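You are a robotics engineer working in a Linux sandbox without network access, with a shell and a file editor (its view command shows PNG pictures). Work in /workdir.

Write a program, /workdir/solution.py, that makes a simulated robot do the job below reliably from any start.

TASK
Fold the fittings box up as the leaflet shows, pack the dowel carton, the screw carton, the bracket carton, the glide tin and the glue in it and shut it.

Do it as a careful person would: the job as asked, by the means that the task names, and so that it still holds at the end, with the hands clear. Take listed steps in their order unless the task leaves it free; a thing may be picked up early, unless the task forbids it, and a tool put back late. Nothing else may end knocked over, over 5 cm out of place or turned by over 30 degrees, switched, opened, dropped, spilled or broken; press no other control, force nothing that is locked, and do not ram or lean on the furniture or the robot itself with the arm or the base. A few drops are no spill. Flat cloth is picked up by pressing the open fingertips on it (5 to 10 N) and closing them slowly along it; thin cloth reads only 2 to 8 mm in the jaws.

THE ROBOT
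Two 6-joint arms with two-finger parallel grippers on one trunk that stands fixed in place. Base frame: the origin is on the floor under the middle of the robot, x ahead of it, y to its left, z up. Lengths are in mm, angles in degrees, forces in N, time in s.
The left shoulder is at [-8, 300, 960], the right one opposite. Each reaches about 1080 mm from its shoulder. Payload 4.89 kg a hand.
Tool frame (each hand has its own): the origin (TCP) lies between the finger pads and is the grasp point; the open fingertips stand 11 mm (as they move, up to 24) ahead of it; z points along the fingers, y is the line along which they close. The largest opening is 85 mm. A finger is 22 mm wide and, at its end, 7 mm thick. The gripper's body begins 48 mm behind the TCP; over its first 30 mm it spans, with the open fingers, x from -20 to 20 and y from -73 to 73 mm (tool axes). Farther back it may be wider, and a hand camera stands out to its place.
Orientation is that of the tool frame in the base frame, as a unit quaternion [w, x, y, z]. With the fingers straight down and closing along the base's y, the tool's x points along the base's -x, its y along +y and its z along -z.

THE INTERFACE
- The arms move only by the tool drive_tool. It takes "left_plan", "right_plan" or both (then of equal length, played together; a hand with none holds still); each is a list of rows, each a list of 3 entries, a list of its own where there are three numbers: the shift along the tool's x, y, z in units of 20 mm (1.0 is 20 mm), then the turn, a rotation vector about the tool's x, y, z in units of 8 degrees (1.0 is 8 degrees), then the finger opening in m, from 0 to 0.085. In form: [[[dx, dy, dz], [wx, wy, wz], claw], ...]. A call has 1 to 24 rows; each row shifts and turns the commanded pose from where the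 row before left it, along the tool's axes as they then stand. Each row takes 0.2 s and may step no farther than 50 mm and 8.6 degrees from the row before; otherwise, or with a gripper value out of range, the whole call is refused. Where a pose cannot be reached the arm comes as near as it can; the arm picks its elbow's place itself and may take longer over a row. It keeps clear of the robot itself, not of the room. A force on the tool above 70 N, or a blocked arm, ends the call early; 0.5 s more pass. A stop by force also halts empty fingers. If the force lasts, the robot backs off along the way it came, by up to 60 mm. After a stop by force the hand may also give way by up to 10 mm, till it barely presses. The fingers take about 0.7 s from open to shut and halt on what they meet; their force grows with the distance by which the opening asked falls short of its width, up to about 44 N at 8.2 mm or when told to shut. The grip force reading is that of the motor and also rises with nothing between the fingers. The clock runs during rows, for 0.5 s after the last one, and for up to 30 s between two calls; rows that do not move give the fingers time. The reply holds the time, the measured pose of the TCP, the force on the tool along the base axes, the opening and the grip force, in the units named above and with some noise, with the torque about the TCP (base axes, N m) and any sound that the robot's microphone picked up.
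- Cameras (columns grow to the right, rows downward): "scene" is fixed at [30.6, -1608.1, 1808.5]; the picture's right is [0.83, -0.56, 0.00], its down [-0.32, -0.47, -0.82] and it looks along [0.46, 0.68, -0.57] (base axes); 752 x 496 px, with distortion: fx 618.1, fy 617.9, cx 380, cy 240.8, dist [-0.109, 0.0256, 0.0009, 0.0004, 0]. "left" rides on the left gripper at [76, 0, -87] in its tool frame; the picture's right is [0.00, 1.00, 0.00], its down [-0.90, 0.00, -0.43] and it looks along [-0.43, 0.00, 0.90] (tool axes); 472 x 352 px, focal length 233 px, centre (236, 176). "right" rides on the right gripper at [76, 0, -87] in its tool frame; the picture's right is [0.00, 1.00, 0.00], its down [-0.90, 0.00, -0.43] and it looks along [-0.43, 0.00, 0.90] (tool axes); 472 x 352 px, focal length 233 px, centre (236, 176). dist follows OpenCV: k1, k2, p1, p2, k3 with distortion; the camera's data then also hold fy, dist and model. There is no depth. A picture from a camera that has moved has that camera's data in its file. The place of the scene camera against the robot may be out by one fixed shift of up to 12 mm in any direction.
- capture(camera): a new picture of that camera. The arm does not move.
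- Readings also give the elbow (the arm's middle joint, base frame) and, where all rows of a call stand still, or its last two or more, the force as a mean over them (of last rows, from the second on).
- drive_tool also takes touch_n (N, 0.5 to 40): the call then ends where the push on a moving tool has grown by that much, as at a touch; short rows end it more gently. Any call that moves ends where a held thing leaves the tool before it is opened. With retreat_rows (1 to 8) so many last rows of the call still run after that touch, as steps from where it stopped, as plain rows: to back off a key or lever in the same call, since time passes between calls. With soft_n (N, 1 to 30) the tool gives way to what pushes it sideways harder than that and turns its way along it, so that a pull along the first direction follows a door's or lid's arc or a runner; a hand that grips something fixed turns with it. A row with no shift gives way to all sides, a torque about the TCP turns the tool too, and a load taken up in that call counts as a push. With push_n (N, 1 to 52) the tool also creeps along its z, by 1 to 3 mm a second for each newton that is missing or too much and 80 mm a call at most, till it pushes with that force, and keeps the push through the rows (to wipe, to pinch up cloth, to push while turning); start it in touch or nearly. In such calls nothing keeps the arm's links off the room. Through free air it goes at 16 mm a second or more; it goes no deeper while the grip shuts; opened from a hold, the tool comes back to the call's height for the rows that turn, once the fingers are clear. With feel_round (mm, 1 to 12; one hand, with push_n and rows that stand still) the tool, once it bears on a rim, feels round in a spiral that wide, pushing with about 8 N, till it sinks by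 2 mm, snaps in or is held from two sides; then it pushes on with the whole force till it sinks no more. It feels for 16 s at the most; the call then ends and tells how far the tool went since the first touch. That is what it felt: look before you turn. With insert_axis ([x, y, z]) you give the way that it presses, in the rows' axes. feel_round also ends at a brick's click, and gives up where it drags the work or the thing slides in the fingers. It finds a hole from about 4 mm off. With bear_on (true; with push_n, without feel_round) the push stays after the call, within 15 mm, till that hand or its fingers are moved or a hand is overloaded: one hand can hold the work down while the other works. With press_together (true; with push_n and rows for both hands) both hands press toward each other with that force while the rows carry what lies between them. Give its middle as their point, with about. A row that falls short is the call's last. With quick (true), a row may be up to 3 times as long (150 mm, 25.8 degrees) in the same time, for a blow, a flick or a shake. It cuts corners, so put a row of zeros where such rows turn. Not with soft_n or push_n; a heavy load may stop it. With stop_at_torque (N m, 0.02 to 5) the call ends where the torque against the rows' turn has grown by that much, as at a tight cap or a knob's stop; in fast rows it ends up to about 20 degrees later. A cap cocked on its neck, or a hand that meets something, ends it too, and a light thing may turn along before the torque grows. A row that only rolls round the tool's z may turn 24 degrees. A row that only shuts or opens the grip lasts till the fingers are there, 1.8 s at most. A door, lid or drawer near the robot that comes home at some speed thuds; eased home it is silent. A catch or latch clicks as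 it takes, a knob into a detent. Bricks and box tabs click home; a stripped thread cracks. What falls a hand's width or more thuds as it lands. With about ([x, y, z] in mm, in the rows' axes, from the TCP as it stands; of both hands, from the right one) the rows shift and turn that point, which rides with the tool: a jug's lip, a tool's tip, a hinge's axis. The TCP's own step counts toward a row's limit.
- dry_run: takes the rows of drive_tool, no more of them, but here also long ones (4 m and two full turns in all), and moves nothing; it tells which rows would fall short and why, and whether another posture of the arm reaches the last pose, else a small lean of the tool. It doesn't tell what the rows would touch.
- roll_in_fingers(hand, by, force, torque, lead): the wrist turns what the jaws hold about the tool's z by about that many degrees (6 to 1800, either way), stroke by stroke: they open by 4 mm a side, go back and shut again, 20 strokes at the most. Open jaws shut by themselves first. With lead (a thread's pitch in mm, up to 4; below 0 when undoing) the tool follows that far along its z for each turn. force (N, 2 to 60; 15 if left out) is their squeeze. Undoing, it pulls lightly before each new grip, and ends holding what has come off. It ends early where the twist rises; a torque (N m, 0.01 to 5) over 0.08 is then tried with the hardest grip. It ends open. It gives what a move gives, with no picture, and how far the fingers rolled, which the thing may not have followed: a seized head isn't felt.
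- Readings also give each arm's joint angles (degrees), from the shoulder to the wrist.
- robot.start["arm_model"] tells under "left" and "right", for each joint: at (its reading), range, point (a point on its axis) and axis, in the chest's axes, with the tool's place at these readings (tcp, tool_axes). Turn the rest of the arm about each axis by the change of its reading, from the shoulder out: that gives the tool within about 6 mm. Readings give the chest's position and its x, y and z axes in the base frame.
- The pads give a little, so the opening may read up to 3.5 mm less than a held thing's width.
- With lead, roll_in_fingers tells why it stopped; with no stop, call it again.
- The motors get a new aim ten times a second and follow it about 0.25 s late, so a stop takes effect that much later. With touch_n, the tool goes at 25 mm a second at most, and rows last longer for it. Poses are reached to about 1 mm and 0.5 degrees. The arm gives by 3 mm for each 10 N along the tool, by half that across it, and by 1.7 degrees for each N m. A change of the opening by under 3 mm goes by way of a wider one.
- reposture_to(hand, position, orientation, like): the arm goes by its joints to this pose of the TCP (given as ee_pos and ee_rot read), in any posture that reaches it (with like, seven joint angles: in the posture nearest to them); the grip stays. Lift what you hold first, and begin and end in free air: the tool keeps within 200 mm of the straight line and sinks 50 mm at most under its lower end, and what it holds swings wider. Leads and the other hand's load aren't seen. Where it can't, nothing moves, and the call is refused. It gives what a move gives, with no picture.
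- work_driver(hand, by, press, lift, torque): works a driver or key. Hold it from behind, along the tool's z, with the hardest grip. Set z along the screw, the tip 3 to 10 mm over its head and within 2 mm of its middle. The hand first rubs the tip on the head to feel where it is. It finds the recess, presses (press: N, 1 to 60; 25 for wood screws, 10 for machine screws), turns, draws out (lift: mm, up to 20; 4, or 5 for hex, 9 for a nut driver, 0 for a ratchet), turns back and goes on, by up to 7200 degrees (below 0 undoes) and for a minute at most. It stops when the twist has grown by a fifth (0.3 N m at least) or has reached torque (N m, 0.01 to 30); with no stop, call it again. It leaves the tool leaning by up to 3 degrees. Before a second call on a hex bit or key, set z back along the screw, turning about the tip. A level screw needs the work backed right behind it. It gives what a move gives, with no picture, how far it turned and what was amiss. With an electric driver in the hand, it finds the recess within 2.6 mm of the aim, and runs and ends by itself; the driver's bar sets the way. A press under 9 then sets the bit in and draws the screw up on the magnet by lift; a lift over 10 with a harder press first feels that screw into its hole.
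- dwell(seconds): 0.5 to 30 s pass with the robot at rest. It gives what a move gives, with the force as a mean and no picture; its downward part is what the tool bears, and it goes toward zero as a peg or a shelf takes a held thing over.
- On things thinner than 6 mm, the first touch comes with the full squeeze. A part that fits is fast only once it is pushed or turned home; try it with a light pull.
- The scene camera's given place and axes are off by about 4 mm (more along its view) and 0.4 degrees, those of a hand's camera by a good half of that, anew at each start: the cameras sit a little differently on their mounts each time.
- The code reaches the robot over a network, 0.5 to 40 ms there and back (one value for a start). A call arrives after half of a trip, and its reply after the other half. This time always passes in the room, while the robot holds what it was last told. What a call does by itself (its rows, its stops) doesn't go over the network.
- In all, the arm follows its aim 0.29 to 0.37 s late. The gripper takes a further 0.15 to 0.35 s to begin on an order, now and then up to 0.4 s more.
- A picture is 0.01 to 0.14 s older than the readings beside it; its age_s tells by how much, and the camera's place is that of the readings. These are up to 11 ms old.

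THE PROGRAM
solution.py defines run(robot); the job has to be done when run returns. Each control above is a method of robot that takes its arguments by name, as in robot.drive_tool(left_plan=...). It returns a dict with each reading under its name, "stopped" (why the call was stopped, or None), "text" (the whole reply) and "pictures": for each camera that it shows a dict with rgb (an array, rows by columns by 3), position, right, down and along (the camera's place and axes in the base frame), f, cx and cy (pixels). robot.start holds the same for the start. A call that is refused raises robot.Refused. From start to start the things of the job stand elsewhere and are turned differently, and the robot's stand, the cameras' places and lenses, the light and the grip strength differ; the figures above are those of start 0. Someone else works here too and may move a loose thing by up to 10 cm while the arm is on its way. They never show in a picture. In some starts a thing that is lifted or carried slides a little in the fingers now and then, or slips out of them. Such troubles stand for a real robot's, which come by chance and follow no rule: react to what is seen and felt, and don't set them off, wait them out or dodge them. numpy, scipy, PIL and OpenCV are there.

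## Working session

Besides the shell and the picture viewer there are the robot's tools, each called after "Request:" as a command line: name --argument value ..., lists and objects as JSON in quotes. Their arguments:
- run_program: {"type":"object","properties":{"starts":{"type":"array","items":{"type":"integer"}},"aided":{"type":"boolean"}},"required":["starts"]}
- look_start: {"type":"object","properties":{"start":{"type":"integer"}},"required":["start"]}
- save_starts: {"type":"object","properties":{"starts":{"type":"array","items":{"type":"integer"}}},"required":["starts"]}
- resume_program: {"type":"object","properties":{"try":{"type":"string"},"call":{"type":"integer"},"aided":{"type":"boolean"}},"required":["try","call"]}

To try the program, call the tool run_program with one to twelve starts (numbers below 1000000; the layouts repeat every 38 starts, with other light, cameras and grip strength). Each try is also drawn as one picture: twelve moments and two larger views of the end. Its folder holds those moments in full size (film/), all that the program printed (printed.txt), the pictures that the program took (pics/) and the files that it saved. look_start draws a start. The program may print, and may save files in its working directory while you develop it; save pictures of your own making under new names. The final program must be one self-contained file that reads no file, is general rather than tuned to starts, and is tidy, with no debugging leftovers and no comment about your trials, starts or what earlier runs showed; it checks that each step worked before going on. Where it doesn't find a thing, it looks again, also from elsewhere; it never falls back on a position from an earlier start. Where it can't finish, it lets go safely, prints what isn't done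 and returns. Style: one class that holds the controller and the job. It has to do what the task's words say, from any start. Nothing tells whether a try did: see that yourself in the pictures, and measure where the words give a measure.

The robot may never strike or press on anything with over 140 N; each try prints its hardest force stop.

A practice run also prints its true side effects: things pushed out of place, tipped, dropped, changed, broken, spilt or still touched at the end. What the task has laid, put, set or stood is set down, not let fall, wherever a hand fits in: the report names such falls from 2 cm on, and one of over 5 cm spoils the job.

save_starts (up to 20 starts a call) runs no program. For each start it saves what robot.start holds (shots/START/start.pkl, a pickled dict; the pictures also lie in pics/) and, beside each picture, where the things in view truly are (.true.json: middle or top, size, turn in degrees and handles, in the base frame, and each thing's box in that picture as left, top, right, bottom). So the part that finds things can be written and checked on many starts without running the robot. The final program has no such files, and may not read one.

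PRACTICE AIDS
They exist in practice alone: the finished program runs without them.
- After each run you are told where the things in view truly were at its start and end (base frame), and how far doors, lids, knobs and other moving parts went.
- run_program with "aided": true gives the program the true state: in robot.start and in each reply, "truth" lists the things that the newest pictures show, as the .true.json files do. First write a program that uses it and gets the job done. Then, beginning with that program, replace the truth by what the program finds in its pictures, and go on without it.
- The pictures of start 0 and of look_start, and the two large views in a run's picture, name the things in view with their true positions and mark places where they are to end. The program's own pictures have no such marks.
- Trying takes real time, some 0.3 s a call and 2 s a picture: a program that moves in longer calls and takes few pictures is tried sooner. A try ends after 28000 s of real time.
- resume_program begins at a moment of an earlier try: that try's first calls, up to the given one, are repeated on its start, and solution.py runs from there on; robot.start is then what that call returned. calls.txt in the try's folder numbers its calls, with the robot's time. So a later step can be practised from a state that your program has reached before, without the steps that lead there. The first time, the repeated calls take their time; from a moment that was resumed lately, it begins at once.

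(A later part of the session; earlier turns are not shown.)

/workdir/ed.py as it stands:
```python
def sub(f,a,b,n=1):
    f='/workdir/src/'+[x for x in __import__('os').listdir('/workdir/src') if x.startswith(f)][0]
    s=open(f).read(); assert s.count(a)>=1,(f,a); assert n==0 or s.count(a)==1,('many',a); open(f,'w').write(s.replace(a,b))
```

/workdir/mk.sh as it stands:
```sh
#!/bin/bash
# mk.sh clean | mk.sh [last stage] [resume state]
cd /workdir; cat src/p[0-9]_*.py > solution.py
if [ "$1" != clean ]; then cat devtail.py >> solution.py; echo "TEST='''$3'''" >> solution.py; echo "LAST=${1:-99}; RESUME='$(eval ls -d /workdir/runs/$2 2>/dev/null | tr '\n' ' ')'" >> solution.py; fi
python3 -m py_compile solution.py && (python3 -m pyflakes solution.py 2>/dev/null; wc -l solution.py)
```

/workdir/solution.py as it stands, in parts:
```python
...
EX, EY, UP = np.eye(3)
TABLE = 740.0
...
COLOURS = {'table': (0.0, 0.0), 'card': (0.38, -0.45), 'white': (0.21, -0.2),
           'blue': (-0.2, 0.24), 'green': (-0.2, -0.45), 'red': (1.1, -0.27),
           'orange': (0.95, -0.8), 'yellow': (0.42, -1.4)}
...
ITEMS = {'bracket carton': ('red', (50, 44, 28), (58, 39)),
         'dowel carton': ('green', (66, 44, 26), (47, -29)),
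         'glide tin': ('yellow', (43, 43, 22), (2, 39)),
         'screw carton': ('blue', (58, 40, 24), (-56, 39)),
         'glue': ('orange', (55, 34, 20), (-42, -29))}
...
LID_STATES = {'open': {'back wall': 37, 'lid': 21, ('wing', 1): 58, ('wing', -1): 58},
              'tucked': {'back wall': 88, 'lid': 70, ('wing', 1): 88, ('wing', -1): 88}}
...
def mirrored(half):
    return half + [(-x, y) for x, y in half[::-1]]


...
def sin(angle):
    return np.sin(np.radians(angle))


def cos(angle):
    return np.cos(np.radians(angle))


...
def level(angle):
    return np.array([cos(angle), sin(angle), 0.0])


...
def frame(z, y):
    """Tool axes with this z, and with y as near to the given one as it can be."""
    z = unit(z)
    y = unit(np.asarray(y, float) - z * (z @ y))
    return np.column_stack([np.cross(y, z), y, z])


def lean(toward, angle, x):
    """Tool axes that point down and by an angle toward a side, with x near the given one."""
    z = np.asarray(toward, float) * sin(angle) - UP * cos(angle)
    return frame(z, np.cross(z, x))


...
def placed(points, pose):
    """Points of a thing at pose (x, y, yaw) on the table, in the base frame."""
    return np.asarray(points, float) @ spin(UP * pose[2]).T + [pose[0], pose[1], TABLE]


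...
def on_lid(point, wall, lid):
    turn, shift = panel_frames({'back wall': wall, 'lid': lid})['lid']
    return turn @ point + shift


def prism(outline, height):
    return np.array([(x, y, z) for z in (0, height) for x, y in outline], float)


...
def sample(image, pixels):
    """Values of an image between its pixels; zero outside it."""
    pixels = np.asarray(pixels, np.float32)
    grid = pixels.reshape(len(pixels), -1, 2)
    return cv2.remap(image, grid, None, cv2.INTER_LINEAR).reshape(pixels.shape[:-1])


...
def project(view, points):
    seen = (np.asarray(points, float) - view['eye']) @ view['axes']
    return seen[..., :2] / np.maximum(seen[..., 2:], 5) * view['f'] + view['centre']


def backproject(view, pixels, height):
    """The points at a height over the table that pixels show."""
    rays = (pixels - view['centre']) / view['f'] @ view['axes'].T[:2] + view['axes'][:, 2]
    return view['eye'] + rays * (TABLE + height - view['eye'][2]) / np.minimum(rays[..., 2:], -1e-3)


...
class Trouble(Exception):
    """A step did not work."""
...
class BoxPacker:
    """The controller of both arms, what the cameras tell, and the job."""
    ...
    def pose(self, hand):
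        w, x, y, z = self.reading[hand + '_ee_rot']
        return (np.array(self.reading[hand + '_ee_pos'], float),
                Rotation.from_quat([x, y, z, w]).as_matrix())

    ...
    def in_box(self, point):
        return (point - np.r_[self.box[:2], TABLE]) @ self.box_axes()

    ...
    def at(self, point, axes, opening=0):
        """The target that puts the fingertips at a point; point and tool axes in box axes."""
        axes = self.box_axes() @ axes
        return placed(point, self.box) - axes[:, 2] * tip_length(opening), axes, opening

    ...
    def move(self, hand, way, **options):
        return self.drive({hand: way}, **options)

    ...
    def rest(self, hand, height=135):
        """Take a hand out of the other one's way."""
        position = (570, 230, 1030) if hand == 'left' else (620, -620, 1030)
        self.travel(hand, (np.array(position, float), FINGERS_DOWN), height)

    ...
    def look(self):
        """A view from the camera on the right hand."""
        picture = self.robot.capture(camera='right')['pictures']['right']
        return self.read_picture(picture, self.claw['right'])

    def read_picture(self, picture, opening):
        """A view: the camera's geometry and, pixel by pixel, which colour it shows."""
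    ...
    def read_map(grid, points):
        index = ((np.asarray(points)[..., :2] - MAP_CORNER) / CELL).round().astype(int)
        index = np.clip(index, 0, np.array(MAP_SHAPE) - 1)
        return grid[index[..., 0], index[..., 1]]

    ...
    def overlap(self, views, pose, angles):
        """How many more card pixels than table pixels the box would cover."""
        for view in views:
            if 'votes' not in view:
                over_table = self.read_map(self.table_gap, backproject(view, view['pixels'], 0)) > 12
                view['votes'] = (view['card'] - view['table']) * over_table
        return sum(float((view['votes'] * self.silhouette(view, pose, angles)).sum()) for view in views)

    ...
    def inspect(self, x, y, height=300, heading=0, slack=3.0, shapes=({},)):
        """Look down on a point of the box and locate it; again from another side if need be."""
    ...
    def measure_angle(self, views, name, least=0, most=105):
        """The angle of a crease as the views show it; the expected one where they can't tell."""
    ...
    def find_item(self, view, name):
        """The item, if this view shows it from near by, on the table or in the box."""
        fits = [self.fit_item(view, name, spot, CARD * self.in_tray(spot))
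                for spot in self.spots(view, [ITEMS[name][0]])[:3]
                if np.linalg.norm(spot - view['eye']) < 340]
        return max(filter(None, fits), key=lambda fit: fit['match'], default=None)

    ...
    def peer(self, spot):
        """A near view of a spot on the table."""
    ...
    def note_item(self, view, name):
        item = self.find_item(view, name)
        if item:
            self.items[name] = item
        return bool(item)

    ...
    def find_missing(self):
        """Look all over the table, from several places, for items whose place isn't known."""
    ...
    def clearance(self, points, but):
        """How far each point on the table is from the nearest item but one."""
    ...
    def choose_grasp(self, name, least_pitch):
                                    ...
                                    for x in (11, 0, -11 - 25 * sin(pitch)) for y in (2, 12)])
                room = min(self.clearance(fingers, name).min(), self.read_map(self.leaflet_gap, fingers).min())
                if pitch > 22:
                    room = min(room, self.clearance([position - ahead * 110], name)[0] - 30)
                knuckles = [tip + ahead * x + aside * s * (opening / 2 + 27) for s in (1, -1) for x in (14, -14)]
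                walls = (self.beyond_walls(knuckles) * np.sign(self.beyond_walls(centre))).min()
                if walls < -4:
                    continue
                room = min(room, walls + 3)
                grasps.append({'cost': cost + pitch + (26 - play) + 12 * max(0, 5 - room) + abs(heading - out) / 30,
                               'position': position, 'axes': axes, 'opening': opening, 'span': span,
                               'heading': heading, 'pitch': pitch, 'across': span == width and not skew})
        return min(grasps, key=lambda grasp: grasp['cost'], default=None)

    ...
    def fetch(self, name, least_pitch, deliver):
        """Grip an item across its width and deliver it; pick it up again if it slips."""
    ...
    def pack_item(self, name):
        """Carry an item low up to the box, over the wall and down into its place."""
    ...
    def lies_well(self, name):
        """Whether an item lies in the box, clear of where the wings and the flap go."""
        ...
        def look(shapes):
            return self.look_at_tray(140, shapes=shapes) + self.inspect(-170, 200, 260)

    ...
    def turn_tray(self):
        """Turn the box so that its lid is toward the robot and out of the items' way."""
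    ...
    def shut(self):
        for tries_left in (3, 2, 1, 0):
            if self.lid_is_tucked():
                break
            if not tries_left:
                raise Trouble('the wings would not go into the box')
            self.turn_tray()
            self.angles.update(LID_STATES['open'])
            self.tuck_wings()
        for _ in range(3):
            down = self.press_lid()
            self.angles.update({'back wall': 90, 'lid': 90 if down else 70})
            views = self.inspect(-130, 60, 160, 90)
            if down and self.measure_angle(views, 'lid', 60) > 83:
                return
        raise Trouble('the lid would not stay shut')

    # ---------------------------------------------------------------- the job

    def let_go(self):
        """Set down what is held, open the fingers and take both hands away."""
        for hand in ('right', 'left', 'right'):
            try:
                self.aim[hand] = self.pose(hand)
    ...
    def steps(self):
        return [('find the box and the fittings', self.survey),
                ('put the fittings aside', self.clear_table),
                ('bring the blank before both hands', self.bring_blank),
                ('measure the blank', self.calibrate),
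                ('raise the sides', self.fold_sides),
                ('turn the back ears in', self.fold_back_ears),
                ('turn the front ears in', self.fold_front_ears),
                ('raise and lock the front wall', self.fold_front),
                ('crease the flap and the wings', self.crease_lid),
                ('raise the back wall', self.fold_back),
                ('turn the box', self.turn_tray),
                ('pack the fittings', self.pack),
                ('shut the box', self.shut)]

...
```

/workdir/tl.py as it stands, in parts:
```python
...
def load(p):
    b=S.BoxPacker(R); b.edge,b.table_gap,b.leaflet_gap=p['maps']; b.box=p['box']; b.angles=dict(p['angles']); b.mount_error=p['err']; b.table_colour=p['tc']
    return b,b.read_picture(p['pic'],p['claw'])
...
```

```bash
cd /workdir; python3 - <<'E'
from ed import sub
sub('p2',"""        layers = {layer: view[layer][low[1]:high[1], low[0]:high[0]] for layer in (*COLOURS, 'clear')}
        own, square = layers[colour], np.ones((5, 5))
        inside = cv2.morphologyEx(own + layers['white'] * (name != 'glide tin'), cv2.MORPH_CLOSE, square)
""","""        layers = {layer: view[layer][low[1]:high[1], low[0]:high[0]]
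                  for layer in (*COLOURS, 'clear', 'pixels')}
        over_table = sum(self.read_map(self.table_gap, backproject(view, layers['pixels'], z))
                         for z in (0, 30)) > 0
        own, square = layers[colour] * over_table, np.ones((5, 5))
        label = layers['white'] * over_table * (name != 'glide tin')
        inside = cv2.morphologyEx(own + label, cv2.MORPH_CLOSE, square)
""")
sub('p3',"for _ in range(9):","for _ in range(14):")
sub('p4',"""            view = self.peer(spot)
            top = placed(prism(mirrored([(8, -8), (8, 8)]), 22)[4:], self.items[name]['pose'])
            there = self.note_item(view, name) or sample(view['card'], project(view, top)).mean() < 0.5
            return there and self.lies_well(name)

        self.fetch(name, 0, deliver)
""","""            view = self.peer(spot)
            return (self.note_item(view, name) or self.hides_floor(view, name)) and self.lies_well(name)

        self.fetch(name, 0, deliver)

    def hides_floor(self, view, name):
        \"\"\"Whether the view shows something other than card where an item was left in the box.\"\"\"
        top = placed(prism(mirrored([(8, -8), (8, 8)]), 22)[4:], self.items[name]['pose'])
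        return sample(view['card'], project(view, top)).mean() < 0.5
""")
sub('p4',"""        self.find_missing()
        for name in sorted(ITEMS, key=lambda name: -self.items[name]['pose'][1]):
            if not self.lies_well(name):
                self.pack_item(name)
                self.turn_tray()
""","""        \"\"\"Pack the items, the nearest first, till all five are seen in the box together.\"\"\"
        for _ in range(3):
            self.find_missing()
            for name in sorted(ITEMS, key=lambda name: -self.items[name]['pose'][1]):
                if not self.lies_well(name):
                    self.pack_item(name)
                    self.turn_tray()
            view = self.look_into_box()[-1]
            self.items = {name: item for name, item in self.items.items() if self.hides_floor(view, name)}
            if len(self.items) == len(ITEMS):
                return
        raise Trouble('not all of the items are seen in the box')
""")
sub('p4',"self.inspect(-20, -10, 300, 90)","self.look_into_box()",0)
sub('p5',"self.inspect(-20, -10, 300, 90, 6)","self.look_into_box(slack=6)")
sub('p5',"self.inspect(-20, -10, 300, 90, 6, LID_STATES.values())","self.look_into_box(slack=6, shapes=LID_STATES.values())")
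sub('p2',"""    def calibrate(self):
""","""    def look_into_box(self, **options):
        return self.inspect(-20, -10, 300, 90, **options)

    def calibrate(self):
""")
sub('p5',"lean(EY, 0, EY), 169, 8)","lean(EY, 0, EY), 165.5, 8)")
sub('p5',"{'flap': 101,","{'flap': 99,")
sub('p5',"""            if down and self.measure_angle(views, 'lid', 60) > 83:
                return
""","""            if down and self.measure_angle(views, 'lid', 60) > 83:
                self.look_into_box()
                return
""")
sub('p5',"""            except (Trouble, self.robot.Refused) as trouble:
                print(f'Could not {steps[0][0]}: {trouble}.')
                mishaps += 1
            self.let_go()
""","""            except Exception as trouble:
                print(f'Could not {steps[0][0]}: {trouble}.')
                mishaps += 1
                self.let_go()
""")
E
./mk.sh clean; awk 'length>110{print FILENAME":"FNR": "$0}' src/*; awk 'length>100' solution.py | wc -l
```

```text
1780 solution.py
src/p1_motion.py:40:                 target = [old if new is None else new for new, old in zip((*target, None, None, None), last[hand])]
src/p2_vision.py:254:         for x, y, height, heading in ((-40, 80, 260, 0), (20, 40, 200, 90), (-60, -60, 130, 0), (20, 90, 200, -90)):
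src/p2_vision.py:275:             return self.overlap(views, self.box, angles) + 25 * cut_edge - 1.5 * abs(angle - self.angles[name])
src/p2_vision.py:338:             fits.append((top * trust, seen, {'pose': pose, 'size': size, 'floor': floor, 'match': top / area}))
src/p3_plan.py:33:                         & (reach > 450) & (np.abs(rate * lengths) < 0.9) & (lengths < 2.5 * opening * (1 + (opening > 80)))
src/p3_plan.py:101:             self.aim['right'] = (np.r_[self.aim['right'][0][:2], self.pose('right')[0][2]], self.aim['right'][1])
src/p3_plan.py:102:             if self.move('right', [(np.r_[p[:2], height], axes) for p, axes, _ in way[first:first + 5]], touch_n=9):
src/p4_items.py:108:                 tip = np.r_[centre, TABLE + item['floor'] + 6 + 11 * sin(pitch)] + ahead * (9 * sin(pitch) - back)
src/p4_items.py:118:                 room = min(self.clearance(fingers, name).min(), self.read_map(self.leaflet_gap, fingers).min())
src/p4_items.py:121:                 knuckles = [tip + ahead * x + aside * s * (opening / 2 + 27) for s in (1, -1) for x in (14, -14)]
src/p4_items.py:126:                 grasps.append({'cost': cost + pitch + (26 - play) + 12 * max(0, 5 - room) + abs(heading - out) / 30,
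src/p4_items.py:195:             legs = [np.linspace(a, b, int(np.linalg.norm(b - a) / 40) + 2)[1:] for a, b in ((start, corner), (corner, goal))]
src/p4_items.py:215:             self.items[name]['pose'] = here + (start - here) * min(1, 70 / np.linalg.norm(start - here + 1e-6))
src/p4_items.py:302:         needs = np.array([(x * (long + 2), y * (wide + 2), 0) for x in np.linspace(-1, 1, 5) for y in (-1, 0, 1)]
src/p4_items.py:305:         places = [own] + [np.array([x, y, 0]) for x in np.linspace(long - 88, 88 - long, 23) for y in range(-29, 44, 4)]
src/p4_items.py:328:         corners = [self.in_box(np.r_[middle + a * half[0] * way + b * half[1] * np.array([-way[1], way[0]]), 0])
src/p5_fold.py:107:             views = look(shapes=[{}] + [{name: rests[name]} for name in todo if self.angles[name] != rests[name]])
src/p5_fold.py:157:             point = (0, -91.5 - 50 * cos(angle) - held * cos(bent), 1.5 + 47.5 * sin(angle) + held * sin(bent))
src/p5_fold.py:349:         return self.at(on_lid((x + 7.5 * cos(25), 137.5 + up, 30), wall, lid), frame(pointing, np.cross(pointing, -along)))
src/p5_fold.py:355:                                'right': [right(a, b, -min(x, limit), up) for a, b, x, up in stroke]}, **options)
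64
```

```bash
cd /workdir; python3 - <<'E'
from ed import sub
sub('p5',"""                self.look_into_box()
                return
        raise Trouble('the lid would not stay shut')
""","""                return
        raise Trouble('the lid would not stay shut')

    def stand_clear(self):
        \"\"\"End with both hands well above the table and the camera on the box.\"\"\"
        self.rest('left')
        self.look_into_box()
""")
sub('p5',"""                ('shut the box', self.shut)]""","""                ('shut the box', self.shut),
                ('take the hands away', self.stand_clear)]""")
sub('p1',"""                target = [old if new is None else new for new, old in zip((*target, None, None, None), last[hand])]
""","""                target = [old if new is None else new
                          for new, old in zip((*target, None, None, None), last[hand])]
""")
sub('p2',"""        for x, y, height, heading in ((-40, 80, 260, 0), (20, 40, 200, 90), (-60, -60, 130, 0), (20, 90, 200, -90)):
""","""        for x, y, height, heading in ((-40, 80, 260, 0), (20, 40, 200, 90),
                                      (-60, -60, 130, 0), (20, 90, 200, -90)):
""")
sub('p2',"""            return self.overlap(views, self.box, angles) + 25 * cut_edge - 1.5 * abs(angle - self.angles[name])
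""","""            surprise = abs(angle - self.angles[name])
            return self.overlap(views, self.box, angles) + 25 * cut_edge - 1.5 * surprise
""")
sub('p2',"""            fits.append((top * trust, seen, {'pose': pose, 'size': size, 'floor': floor, 'match': top / area}))
""","""            fit = {'pose': pose, 'size': size, 'floor': floor, 'match': top / area}
            fits.append((top * trust, seen, fit))
""")
sub('p3',"""                        & (reach > 450) & (np.abs(rate * lengths) < 0.9) & (lengths < 2.5 * opening * (1 + (opening > 80)))
""","""                        & (reach > 450) & (np.abs(rate * lengths) < 0.9)
                        & (lengths < 2.5 * opening * (1 + (opening > 80)))
""")
sub('p3',"""            self.aim['right'] = (np.r_[self.aim['right'][0][:2], self.pose('right')[0][2]], self.aim['right'][1])
            if self.move('right', [(np.r_[p[:2], height], axes) for p, axes, _ in way[first:first + 5]], touch_n=9):
""","""            position, axes = self.aim['right']
            self.aim['right'] = np.r_[position[:2], self.pose('right')[0][2]], axes
            stretch = [(np.r_[position[:2], height], axes) for position, axes, _ in way[first:first + 5]]
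            if self.move('right', stretch, touch_n=9):
""")
sub('p4',"""                tip = np.r_[centre, TABLE + item['floor'] + 6 + 11 * sin(pitch)] + ahead * (9 * sin(pitch) - back)
""","""                tip = (np.r_[centre, TABLE + item['floor'] + 6 + 11 * sin(pitch)]
                       + ahead * (9 * sin(pitch) - back))
""")
sub('p4',"""                room = min(self.clearance(fingers, name).min(), self.read_map(self.leaflet_gap, fingers).min())
""","""                room = min(*self.clearance(fingers, name), *self.read_map(self.leaflet_gap, fingers))
""")
sub('p4',"""                knuckles = [tip + ahead * x + aside * s * (opening / 2 + 27) for s in (1, -1) for x in (14, -14)]
""","""                knuckles = [tip + ahead * x + aside * s * (opening / 2 + 27)
                            for s in (1, -1) for x in (14, -14)]
""")
sub('p4',"""                room = min(room, walls + 3)
                grasps.append({'cost': cost + pitch + (26 - play) + 12 * max(0, 5 - room) + abs(heading - out) / 30,
""","""                squeeze = (26 - play) + 12 * max(0, 5 - min(room, walls + 3))
                grasps.append({'cost': cost + pitch + squeeze + abs(heading - out) / 30,
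""")
sub('p4',"""            legs = [np.linspace(a, b, int(np.linalg.norm(b - a) / 40) + 2)[1:] for a, b in ((start, corner), (corner, goal))]
""","""            legs = [np.linspace(a, b, int(np.linalg.norm(b - a) / 40) + 2)[1:]
                    for a, b in ((start, corner), (corner, goal))]
""")
sub('p4',"""            self.items[name]['pose'] = here + (start - here) * min(1, 70 / np.linalg.norm(start - here + 1e-6))
""","""            back = start - here
            self.items[name]['pose'] = here + back * 70 / max(70, np.linalg.norm(back))
""")
sub('p4',"""        needs = np.array([(x * (long + 2), y * (wide + 2), 0) for x in np.linspace(-1, 1, 5) for y in (-1, 0, 1)]
""","""        needs = np.array([(x * (long + 2), y * (wide + 2), 0)
                          for x in np.linspace(-1, 1, 5) for y in (-1, 0, 1)]
""")
sub('p4',"""        places = [own] + [np.array([x, y, 0]) for x in np.linspace(long - 88, 88 - long, 23) for y in range(-29, 44, 4)]
""","""        places = [own] + [np.array([x, y, 0])
                          for x in np.linspace(long - 88, 88 - long, 23) for y in range(-29, 44, 4)]
""")
sub('p4',"""        corners = [self.in_box(np.r_[middle + a * half[0] * way + b * half[1] * np.array([-way[1], way[0]]), 0])
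""","""        across = np.array([-way[1], way[0]])
        corners = [self.in_box(np.r_[middle + a * half[0] * way + b * half[1] * across, 0])
""")
sub('p5',"""            views = look(shapes=[{}] + [{name: rests[name]} for name in todo if self.angles[name] != rests[name]])
""","""            in_doubt = [name for name in todo if self.angles[name] != rests[name]]
            views = look(shapes=[{}] + [{name: rests[name]} for name in in_doubt])
""")
sub('p5',"""            point = (0, -91.5 - 50 * cos(angle) - held * cos(bent), 1.5 + 47.5 * sin(angle) + held * sin(bent))
""","""            point = (0, -91.5 - 50 * cos(angle) - held * cos(bent),
                     1.5 + 47.5 * sin(angle) + held * sin(bent))
""")
sub('p5',"""        return self.at(on_lid((x + 7.5 * cos(25), 137.5 + up, 30), wall, lid), frame(pointing, np.cross(pointing, -along)))
""","""        return self.at(on_lid((x + 7.5 * cos(25), 137.5 + up, 30), wall, lid),
                       frame(pointing, np.cross(pointing, -along)))
""")
sub('p5',"""                               'right': [right(a, b, -min(x, limit), up) for a, b, x, up in stroke]}, **options)
""","""                               'right': [right(a, b, -min(x, limit), up) for a, b, x, up in stroke]},
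                              **options)
""")
E
./mk.sh clean; cat > tw.py <<'E'
import pickle,sys,cv2,glob,numpy as np
from solution import *
np.set_printoptions(precision=1,suppress=True)
for f in sys.argv[1:]:
    P=pickle.load(open(f'runs/{f}/pics.pkl','rb')); out=[];hid=[]
    b=BoxPacker.__new__(BoxPacker)
    for p in P[3:]:
        b.table_colour=p['tc']; b.mount_error=p['err']; b.angles=p['angles']; b.box=p['box']; b.edge,b.table_gap,b.leaflet_gap=p['maps']
        if 'lid_is_tucked' in p['who'] and not hid:
            v=b.read_picture(p['pic'],p['claw'])
            for n in ITEMS:
                t=p['truth'][n]; b.items={n:{'pose':np.r_[t['centre'][:2],0]}}
                top = placed(prism(mirrored([(8, -8), (8, 8)]), 22)[4:], b.items[n]['pose']); hid.append(round(float(sample(v['card'], project(v, top)).mean()),1))
        if ('peer' in p['who'] or 'pick' in p['who']):
            v=b.read_picture(p['pic'],p['claw'])
            for n in ITEMS:
                t=p['truth'].get(n)
                if t and np.linalg.norm(project(v,np.array(t['centre']))-(236,165))<50:
                    r=b.find_item(v,n)
                    out.append(f"{np.linalg.norm(r['pose'][:2]+level(r['pose'][2])[:2]*12.5*(n=='glue')-t['centre'][:2]):.0f}{'R'*(r['size']!=ITEMS[n][1])}" if r else '-'+n[:3]+str(p['n']))
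    print(f,hid,*out)
E
python3 tw.py 068_start60 068_start40 068_start52 068_start73 068_start48 068_start67 067_start22 068_start69
```

```text
1803 solution.py
068_start60 [0.0, 0.0, 0.3, 0.0, 0.0] 4 4 4 3 4 4 4 3 4 4 3 3 1 1 0 1 1 1 1 1 3 1 1 0 1 1 1 1 0 1
068_start40 [0.0, 0.0, 0.0, 0.0, 0.0] 1 1 0 0 0 0 1 1 0 1 0 0 1 1 1 0 0 1 1 1 1 1 1 1 1 1 1 1 1 2 1 1 0 1
068_start52 [0.0, 0.0, 0.5, 0.0, 0.0] 4 4 4 5 4 4 4 4 4 4 4 4 4 4 0 1 0 1 1 1 1 1 1 0 1 1 1 1 2
068_start73 [0.0, 0.0, 0.3, 0.0, 0.3] 3 3 3 2 4 3 3 3 3 3 3 4 1 0 1 1 1 0 1 1 1 1 2 1 1 1 0 0 0 1
068_start48 [0.0, 0.0, 0.0, 0.0, 0.0] 2 2 3 2 2 2 3 2 2 2 3 2 2 2 2 1 1 1 1 1 1 1 1 2 2 2 1 1 1 1
068_start67 [0.0, 0.0, 0.0, 0.0, 0.2] 2 2 2 3 2 2 2 2 2 2 1 1 3 3 2 2 1 1 1 1 1 0 4 4 3 2 1 2 1 1 1 1
067_start22 [0.0, 0.0, 0.8, 0.0, 0.2] 2 -scr11 -scr28 -scr36 3 2 2 3 3 2 3 2 3 2 2 1 2 2 -glu412 2 1 2 1 1 2 1 2 1 2 2 -gli460 2 2 2 2 -gli486 -gli491 2 2 2 1 1 2 1 0 1 2 1 1 1
068_start69 [0.0, 0.0, 0.0, 0.0, 0.0] 2 2 2 2 2 2 2 1 2 1 1 1 1 0 1 1 1 1 1 1 1 1 0 0 2 1 0 0 1
```

```bash
cd /workdir; cat mk.sh; wc -l src/*; grep -n "hides_floor\|look_into_box" src/*.py
```

```text
#!/bin/bash
# mk.sh clean | mk.sh [last stage] [resume state]
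cd /workdir; cat src/p[0-9]_*.py > solution.py
if [ "$1" != clean ]; then cat devtail.py >> solution.py; echo "TEST='''$3'''" >> solution.py; echo "LAST=${1:-99}; RESUME='$(eval ls -d /workdir/runs/$2 2>/dev/null | tr '\n' ' ')'" >> solution.py; fi
python3 -m py_compile solution.py && (python3 -m pyflakes solution.py 2>/dev/null; wc -l solution.py)
  309 src/p0_head.py
  167 src/p1_motion.py
  372 src/p2_vision.py
  123 src/p3_plan.py
  354 src/p4_items.py
  478 src/p5_fold.py
 1803 total
src/p2_vision.py:248:    def look_into_box(self, **options):
src/p4_items.py:154:            self.look_into_box()
src/p4_items.py:243:            self.look_into_box()
src/p4_items.py:322:            return (self.note_item(view, name) or self.hides_floor(view, name)) and self.lies_well(name)
src/p4_items.py:326:    def hides_floor(self, view, name):
src/p4_items.py:350:            view = self.look_into_box()[-1]
src/p4_items.py:351:            self.items = {name: item for name, item in self.items.items() if self.hides_floor(view, name)}
src/p5_fold.py:330:            self.look_into_box(slack=6)
src/p5_fold.py:398:        views = self.look_into_box(slack=6, shapes=LID_STATES.values())
src/p5_fold.py:425:        self.look_into_box()
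```

```bash
cd /workdir; cat src/p4_items.py
```

```text
    # ---------------------------------------------------------------- finding the fittings

    def overview(self, y):
        heading = (y + 450) / 28
        self.travel('right', (np.array([650, y, 1100.0]), pitched(heading, 10), 0), 300)
        return self.look()

    def peer(self, spot):
        """A near view of a spot on the table."""
        out = spot[:2] - ARM_FOOT['right']
        axes = pitched(bearing(out), np.clip((np.linalg.norm(out) - 875) / 5, 0, 32))
        if self.beyond_walls(spot) < 160:
            axes = pitched(90, 0)
        position = np.r_[spot[:2], TABLE + 15] - axes[:, 2] * 125
        self.travel('right', (position, axes, 85), 120)
        return self.look()

    def hunt(self, names, views):
        """Look closely at each patch of colour in the views till these items are found."""
        visited = []
        for colours in ([ITEMS[name][0] for name in names], ['white']):
            for spot in [spot for view in views for spot in self.spots(view, colours)]:
                missing = [name for name in names if name not in self.items]
                known = visited + [item['pose'] for item in self.items.values()]
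                if (not missing or np.linalg.norm(spot[:2] - ARM_FOOT['right']) > 1120
                        or any(np.linalg.norm(spot[:2] - other[:2]) < 42 for other in known)):
                    continue
                visited.append(spot)
                self.recheck(spot, missing)

    def note_item(self, view, name):
        item = self.find_item(view, name)
        if item:
            self.items[name] = item
        return bool(item)

    def recheck(self, spot, names):
        """Look anew at those of some items that lie round a spot."""
        view = self.peer(spot)
        for name in names:
            self.note_item(view, name)

    def find_missing(self):
        """Look all over the table, from several places, for items whose place isn't known."""
        for y in (-850, -500, -150, -680, -320, None):
            missing = [name for name in ITEMS if name not in self.items]
            if not missing:
                return
            if y is None:
                raise Trouble('not found: ' + ', '.join(missing))
            self.hunt(missing, [self.overview(y)])

    def survey(self):
        """Find the table, the leaflet, the blank and the five items."""
        self.rest('left')
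        views = [self.overview(y) for y in (-850, -500, -150)]
        for more in ((), (-980, -680, -320, 0)):
            views += [self.overview(y) for y in more]
            try:
                self.map_table(views)
            except Trouble:
                continue
            self.box = self.search_blank(views)
            if self.box is not None and self.locate(views):
                break
        else:
            raise Trouble('the flat box was not found on the table')
        self.hunt(list(ITEMS), views[::-1])
        self.find_missing()

    # ---------------------------------------------------------------- moving the fittings

    def footprint(self, name):
        """The middle, the way of the long side and the half sizes of what an item covers."""
        item, nozzle = self.items[name], NOZZLE * (name == 'glue')
        way = level(item['pose'][2])[:2]
        return item['pose'][:2] + way * nozzle / 2, way, np.array(item['size'][:2]) / 2 + (nozzle / 2, 0)

    def clearance(self, points, but):
        """How far each point on the table is from the nearest item but one."""
        gaps = [np.full(len(points), 500.0)]
        for name in self.items.keys() - {but}:
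            middle, way, half = self.footprint(name)
            offset = (np.asarray(points)[:, :2] - middle) @ np.array([way, (-way[1], way[0])]).T
            gaps.append(np.linalg.norm(np.maximum(np.abs(offset) - half, 0), axis=1))
        return np.min(gaps, 0)

    def choose_grasp(self, name, least_pitch):
        """The grasp that is within reach, leaves the fingers most room and leans least, if any."""
        item = self.items[name]
        (length, width, _), centre = item['size'], item['pose'][:2]
        out = bearing(centre - ARM_FOOT['right'])
        if length == width:
            ways = [(turn, 0, width, 0) for turn in range(0, 180, 15)]
        else:
            ways = [(0, skew, width, 1.5 * abs(skew)) for skew in (0, 12, -12, 24, -24)]
            ways += [(90, 0, length, 45)] * ('carton' in name)
        grasps = []
        for turn, skew, span, cost in ways:
            heading = out + wrap(item['pose'][2] + turn + skew - out, 180)
            if self.beyond_walls(centre) < 90:
                heading = self.box[2] + wrap(heading - self.box[2], 180)
            ahead, aside = level(heading), level(heading + 90)
            for pitch in range(least_pitch, 39, 2):
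                axes = pitched(heading, pitch)
                back = 8 * (pitch > 24 and length != width)
                tip = (np.r_[centre, TABLE + item['floor'] + 6 + 11 * sin(pitch)]
                       + ahead * (9 * sin(pitch) - back))
                position = tip - axes[:, 2] * tip_length(span)
                if spare_reach('right', position, axes[:, 2]) > 3:
                    break
            else:
                continue
            for play in (26, 16, 10):
                opening = min(85, span + play + 0.4 * abs(skew))
                fingers = np.array([tip + ahead * x + aside * s * (opening / 2 + y) for s in (1, -1)
                                    for x in (11, 0, -11 - 25 * sin(pitch)) for y in (2, 12)])
                room = min(*self.clearance(fingers, name), *self.read_map(self.leaflet_gap, fingers))
                if pitch > 22:
                    room = min(room, self.clearance([position - ahead * 110], name)[0] - 30)
                knuckles = [tip + ahead * x + aside * s * (opening / 2 + 27)
                            for s in (1, -1) for x in (14, -14)]
                walls = (self.beyond_walls(knuckles) * np.sign(self.beyond_walls(centre))).min()
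                if walls < -4:
                    continue
                squeeze = (26 - play) + 12 * max(0, 5 - min(room, walls + 3))
                grasps.append({'cost': cost + pitch + squeeze + abs(heading - out) / 30,
                               'position': position, 'axes': axes, 'opening': opening, 'span': span,
                               'heading': heading, 'pitch': pitch, 'across': span == width and not skew})
        return min(grasps, key=lambda grasp: grasp['cost'], default=None)

    def draw_out(self, name):
        """Slide an item from a wall of the box, or nearer, with the fingertips on its top."""
        item = self.items[name]
        top = np.r_[item['pose'][:2], TABLE + item['floor'] + item['size'][2]]
        heading = bearing(top[:2] - ARM_FOOT['right'])
        way = -80 * level(heading)
        by_box = self.beyond_walls(top) < 90
        if by_box:
            heading, way = self.box[2], np.r_[self.box[:2] - top[:2], 0]
            way = unit(way) * min(45, np.linalg.norm(way)) * (1 if self.in_tray(top) else -1)
        for pitch in range(0, 46, 3):
            axes = pitched(heading, pitch)
            position = top + UP * 11 * sin(pitch) - axes[:, 2] * tip_length(0)
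            if spare_reach('right', position, axes[:, 2]) > 6:
                break
        self.travel('right', (position + 30 * UP, axes, 0), 110)
        self.move('right', [(position - 8 * UP,)], touch_n=3)
        self.shift('right', way, step=8)
        self.lift_off('right')
        item['pose'] += way
        if by_box:
            self.look_into_box()

    def pick(self, name, least_pitch):
        """Find an item, look again from just above it and grip it. Gives the grasp."""
        for attempt in range(7):
            self.recheck(self.items.pop(name)['pose'], ITEMS if attempt else [name])
            self.find_missing()
            grasp = self.choose_grasp(name, least_pitch)
            if not grasp:
                self.draw_out(name)
                continue
            above = 70 if self.beyond_walls(grasp['position']) < 90 else 42
            self.travel('right', (grasp['position'] - grasp['axes'][:, 2] * above, grasp['axes'], 85), 80)
            before = self.items[name]['pose']
            self.note_item(self.look(), name)
            if np.linalg.norm((self.items[name]['pose'] - before)[:2]) > 12:
                continue
            again = self.choose_grasp(name, least_pitch)
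            if again and abs(again['heading'] - grasp['heading']) < 40:
                grasp = again
            position, axes = grasp['position'], grasp['axes']
            self.move('right', [(position - axes[:, 2] * (above - 8), axes, grasp['opening'])] * 3)
            if not self.move('right', [(position,)], touch_n=6):
                self.grip('right', 0)
                if abs(self.width('right') - grasp['span']) < 4.5:
                    self.holding = self.width('right')
                    return grasp
                self.grip('right', grasp['opening'])
            self.shift('right', -axes[:, 2] * above)
        raise Trouble(f'the {name} could not be picked up')

    def held_at(self, name, grasp, spot, heading, height):
        """The target that holds the gripped item over a spot, its underside at a height."""
        item, turn = self.items[name], spin(UP * (heading - grasp['heading']))
        offset = grasp['position'] - np.r_[self.footprint(name)[0], TABLE + item['floor']]
        return np.r_[spot[:2], TABLE + height] + turn @ offset, turn @ grasp['axes']

    def low_way(self, name, grasp, goal, heading):
        """Targets that take a gripped item to over a goal, low but clear of the things between."""
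        start, routes = self.footprint(name)[0], []
        corners = [np.array([self.edge + x, start[1] + part * (goal[1] - start[1])])
                   for x in (60, 125, 190, 255) for part in (0, 0.3, 0.6, 1)]
        for corner in [(start + goal) / 2] + corners:
            legs = [np.linspace(a, b, int(np.linalg.norm(b - a) / 40) + 2)[1:]
                    for a, b in ((start, corner), (corner, goal))]
            points = np.vstack([start, *legs])
            crowded = np.convolve(self.clearance(points, name) < 42, np.ones(3), 'same') > 0
            gaps = self.beyond_walls(points)
            heights = SAG + np.where(gaps < 85, 56, np.where(crowded, 30, 6))
            turns = grasp['heading'] + (heading - grasp['heading']) * np.linspace(0, 1, len(points))
            way = [self.held_at(name, grasp, *stage) for stage in zip(points, turns, heights)]
            cost = (heights.sum() / 10 + 20 * ((gaps < 85) & (points[:, 0] < self.box[0] - 70)).sum()
                    + np.maximum(80 - self.read_map(self.leaflet_gap, points), 0).sum()
                    + 10 * sum(max(0, 1 - spare_reach('right', p, axes[:, 2])) for p, axes in way))
            routes.append((cost, way))
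        return min(routes, key=lambda route: route[0])[1]

    def carry(self, name, way):
        """Move a gripped item; if it slips, note where to look for it."""
        start = self.aim['right'][0]
        try:
            self.go('right', way)
        except Slipped:
            here = self.pose('right')[0]
            back = start - here
            self.items[name]['pose'] = here + back * 70 / max(70, np.linalg.norm(back))
            self.shift('right', 60 * UP)
            raise

    def set_down(self, grasp, target, leeway):
        """Lower the item till it is borne, and let go. False, still holding, if borne too high."""
        self.move('right', [(target[0] - 5 * UP, target[1])], touch_n=3)
        if self.pose('right')[0][2] > target[0][2] + leeway:
            return False
        self.holding = None
        self.move('right', [(self.aim['right'][0] + 0.5 * UP, None, min(85, grasp['span'] + 9))] * 3)
        return True

    def put(self, name, grasp, spot, heading, floor=0.0):
        """Leave a gripped item at a spot. False if that is taken; the item then goes back."""
        way = self.low_way(name, grasp, spot, heading)
        target = self.held_at(name, grasp, spot, heading, floor)
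        self.carry(name, way + [(target[0] + (SAG + 12) * UP,)] * (floor > 0))
        arrived = self.set_down(grasp, target, SAG if floor else 17)
        if not arrived:
            self.carry(name, [(position + 12 * UP, axes) for position, axes in way[::-1]])
            self.set_down(grasp, (grasp['position'], grasp['axes']), np.inf)
        self.shift('right', -self.aim['right'][1][:, 2] * 45)
        if self.angles:
            self.look_into_box()
        if arrived:
            self.note_moved(name, spot, heading - grasp['heading'], CARD * self.in_tray(spot))
        else:
            self.recheck(spot, ITEMS)
        return arrived

    def note_moved(self, name, spot, turned, floor):
        item = self.items[name]
        offset = spin(UP * turned)[:2, :2] @ (item['pose'][:2] - self.footprint(name)[0])
        item.update(pose=np.r_[spot + offset, item['pose'][2] + turned], floor=floor)

    def free_spot(self, name, near):
        """A spot within easy reach where an item can be set down to be gripped anew."""
        cells = MAP_CELLS[::2, ::2, :2].reshape(-1, 2)
        good = ((np.linalg.norm(cells - ARM_FOOT['right'], axis=1) < 870) & (self.clearance(cells, name) > 62)
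                & (self.read_map(self.table_gap, cells) > 55) & (self.read_map(self.leaflet_gap, cells) > 90))
        if self.angles:
            good &= cells[:, 1] < self.box[1] - 230
        if not good.any():
            raise Trouble(f'there is no room to set the {name} down')
        return cells[good][np.linalg.norm(cells[good] - near[:2], axis=1).argmin()]

    def fetch(self, name, least_pitch, deliver):
        """Grip an item across its width and deliver it; pick it up again if it slips."""
        for _ in range(12):
            try:
                grasp = self.pick(name, least_pitch)
                if grasp['pitch'] > max(20, least_pitch) or not grasp['across']:
                    spot = self.free_spot(name, grasp['position'])
                    self.put(name, grasp, spot, bearing(spot - ARM_FOOT['right']))
                elif deliver(grasp):
                    return
            except Slipped:
                print(f'The {name} slipped; picking it up again.')
        raise Trouble(f'the {name} could not be moved')

    def clear_table(self):
        """Put the items aside, since they lie where the box has to be folded."""
        def distance(name):
            return np.linalg.norm(self.footprint(name)[0] - spot)

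        def effort(name):
            return (self.choose_grasp(name, 0) or {'cost': 500})['cost'] + distance(name) / 20

        def deliver(grasp):
            arrived = self.put(name, grasp, spot, bearing(out))
            if not arrived and self.clearance([spot], name)[0] < 45:
                raise Trouble(f'something lies where the {name} was to go')
            return arrived

        self.find_missing()
        waiting = list(ITEMS)
        for spot in self.parking_spots():
            name, out = min(waiting, key=distance), spot - ARM_FOOT['right']
            if distance(name) > 20:
                name = name if distance(name) < 75 else min(waiting, key=effort)
                self.fetch(name, int(np.clip((np.linalg.norm(out) - 895) / 4, 0, 24)), deliver)
            waiting.remove(name)

    def place_for(self, name):
        """The place in the box, as near to an item's own as may be, that has room for it."""
        long, wide = self.footprint(name)[2]
        needs = np.array([(x * (long + 2), y * (wide + 2), 0)
                          for x in np.linspace(-1, 1, 5) for y in (-1, 0, 1)]
                         + [(x, y * (wide + 15), 0) for x in (-11, 11) for y in (-1, 1)])
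        own = np.r_[ITEMS[name][2], 0]
        places = [own] + [np.array([x, y, 0])
                          for x in np.linspace(long - 88, 88 - long, 23) for y in range(-29, 44, 4)]
        return placed(min(places, key=lambda place: np.linalg.norm(place - own) + 60 * (
            self.clearance(placed(place + needs, self.box), name) < 1).sum()), self.box)[:2]

    def pack_item(self, name):
        """Carry an item low up to the box, over the wall and down into its place."""
        def deliver(grasp):
            spot = self.place_for(name)
            if not self.put(name, grasp, spot, self.box[2], CARD):
                return False
            view = self.peer(spot)
            return (self.note_item(view, name) or self.hides_floor(view, name)) and self.lies_well(name)

        self.fetch(name, 0, deliver)

    def hides_floor(self, view, name):
        """Whether the view shows something other than card where an item was left in the box."""
        top = placed(prism(mirrored([(8, -8), (8, 8)]), 22)[4:], self.items[name]['pose'])
        return sample(view['card'], project(view, top)).mean() < 0.5

    def lies_well(self, name):
        """Whether an item lies in the box, clear of where the wings and the flap go."""
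        middle, way, half = self.footprint(name)
        across = np.array([-way[1], way[0]])
        corners = [self.in_box(np.r_[middle + a * half[0] * way + b * half[1] * across, 0])
                   for a in (1, -1) for b in (1, -1)]
        if name == 'glide tin':
            corners = [self.in_box(np.r_[middle, 0]) + s * half[0] * np.array([1, 1, 0]) for s in (1, -1)]
        low, high = np.min(corners, 0), np.max(corners, 0)
        return low[0] > -94 and high[0] < 94 and low[1] > -70 and high[1] < 84

    def pack(self):
        """Pack the items, the nearest first, till all five are seen in the box together."""
        for _ in range(3):
            self.find_missing()
            for name in sorted(ITEMS, key=lambda name: -self.items[name]['pose'][1]):
                if not self.lies_well(name):
                    self.pack_item(name)
                    self.turn_tray()
            view = self.look_into_box()[-1]
            self.items = {name: item for name, item in self.items.items() if self.hides_floor(view, name)}
            if len(self.items) == len(ITEMS):
                return
        raise Trouble('not all of the items are seen in the box')
```

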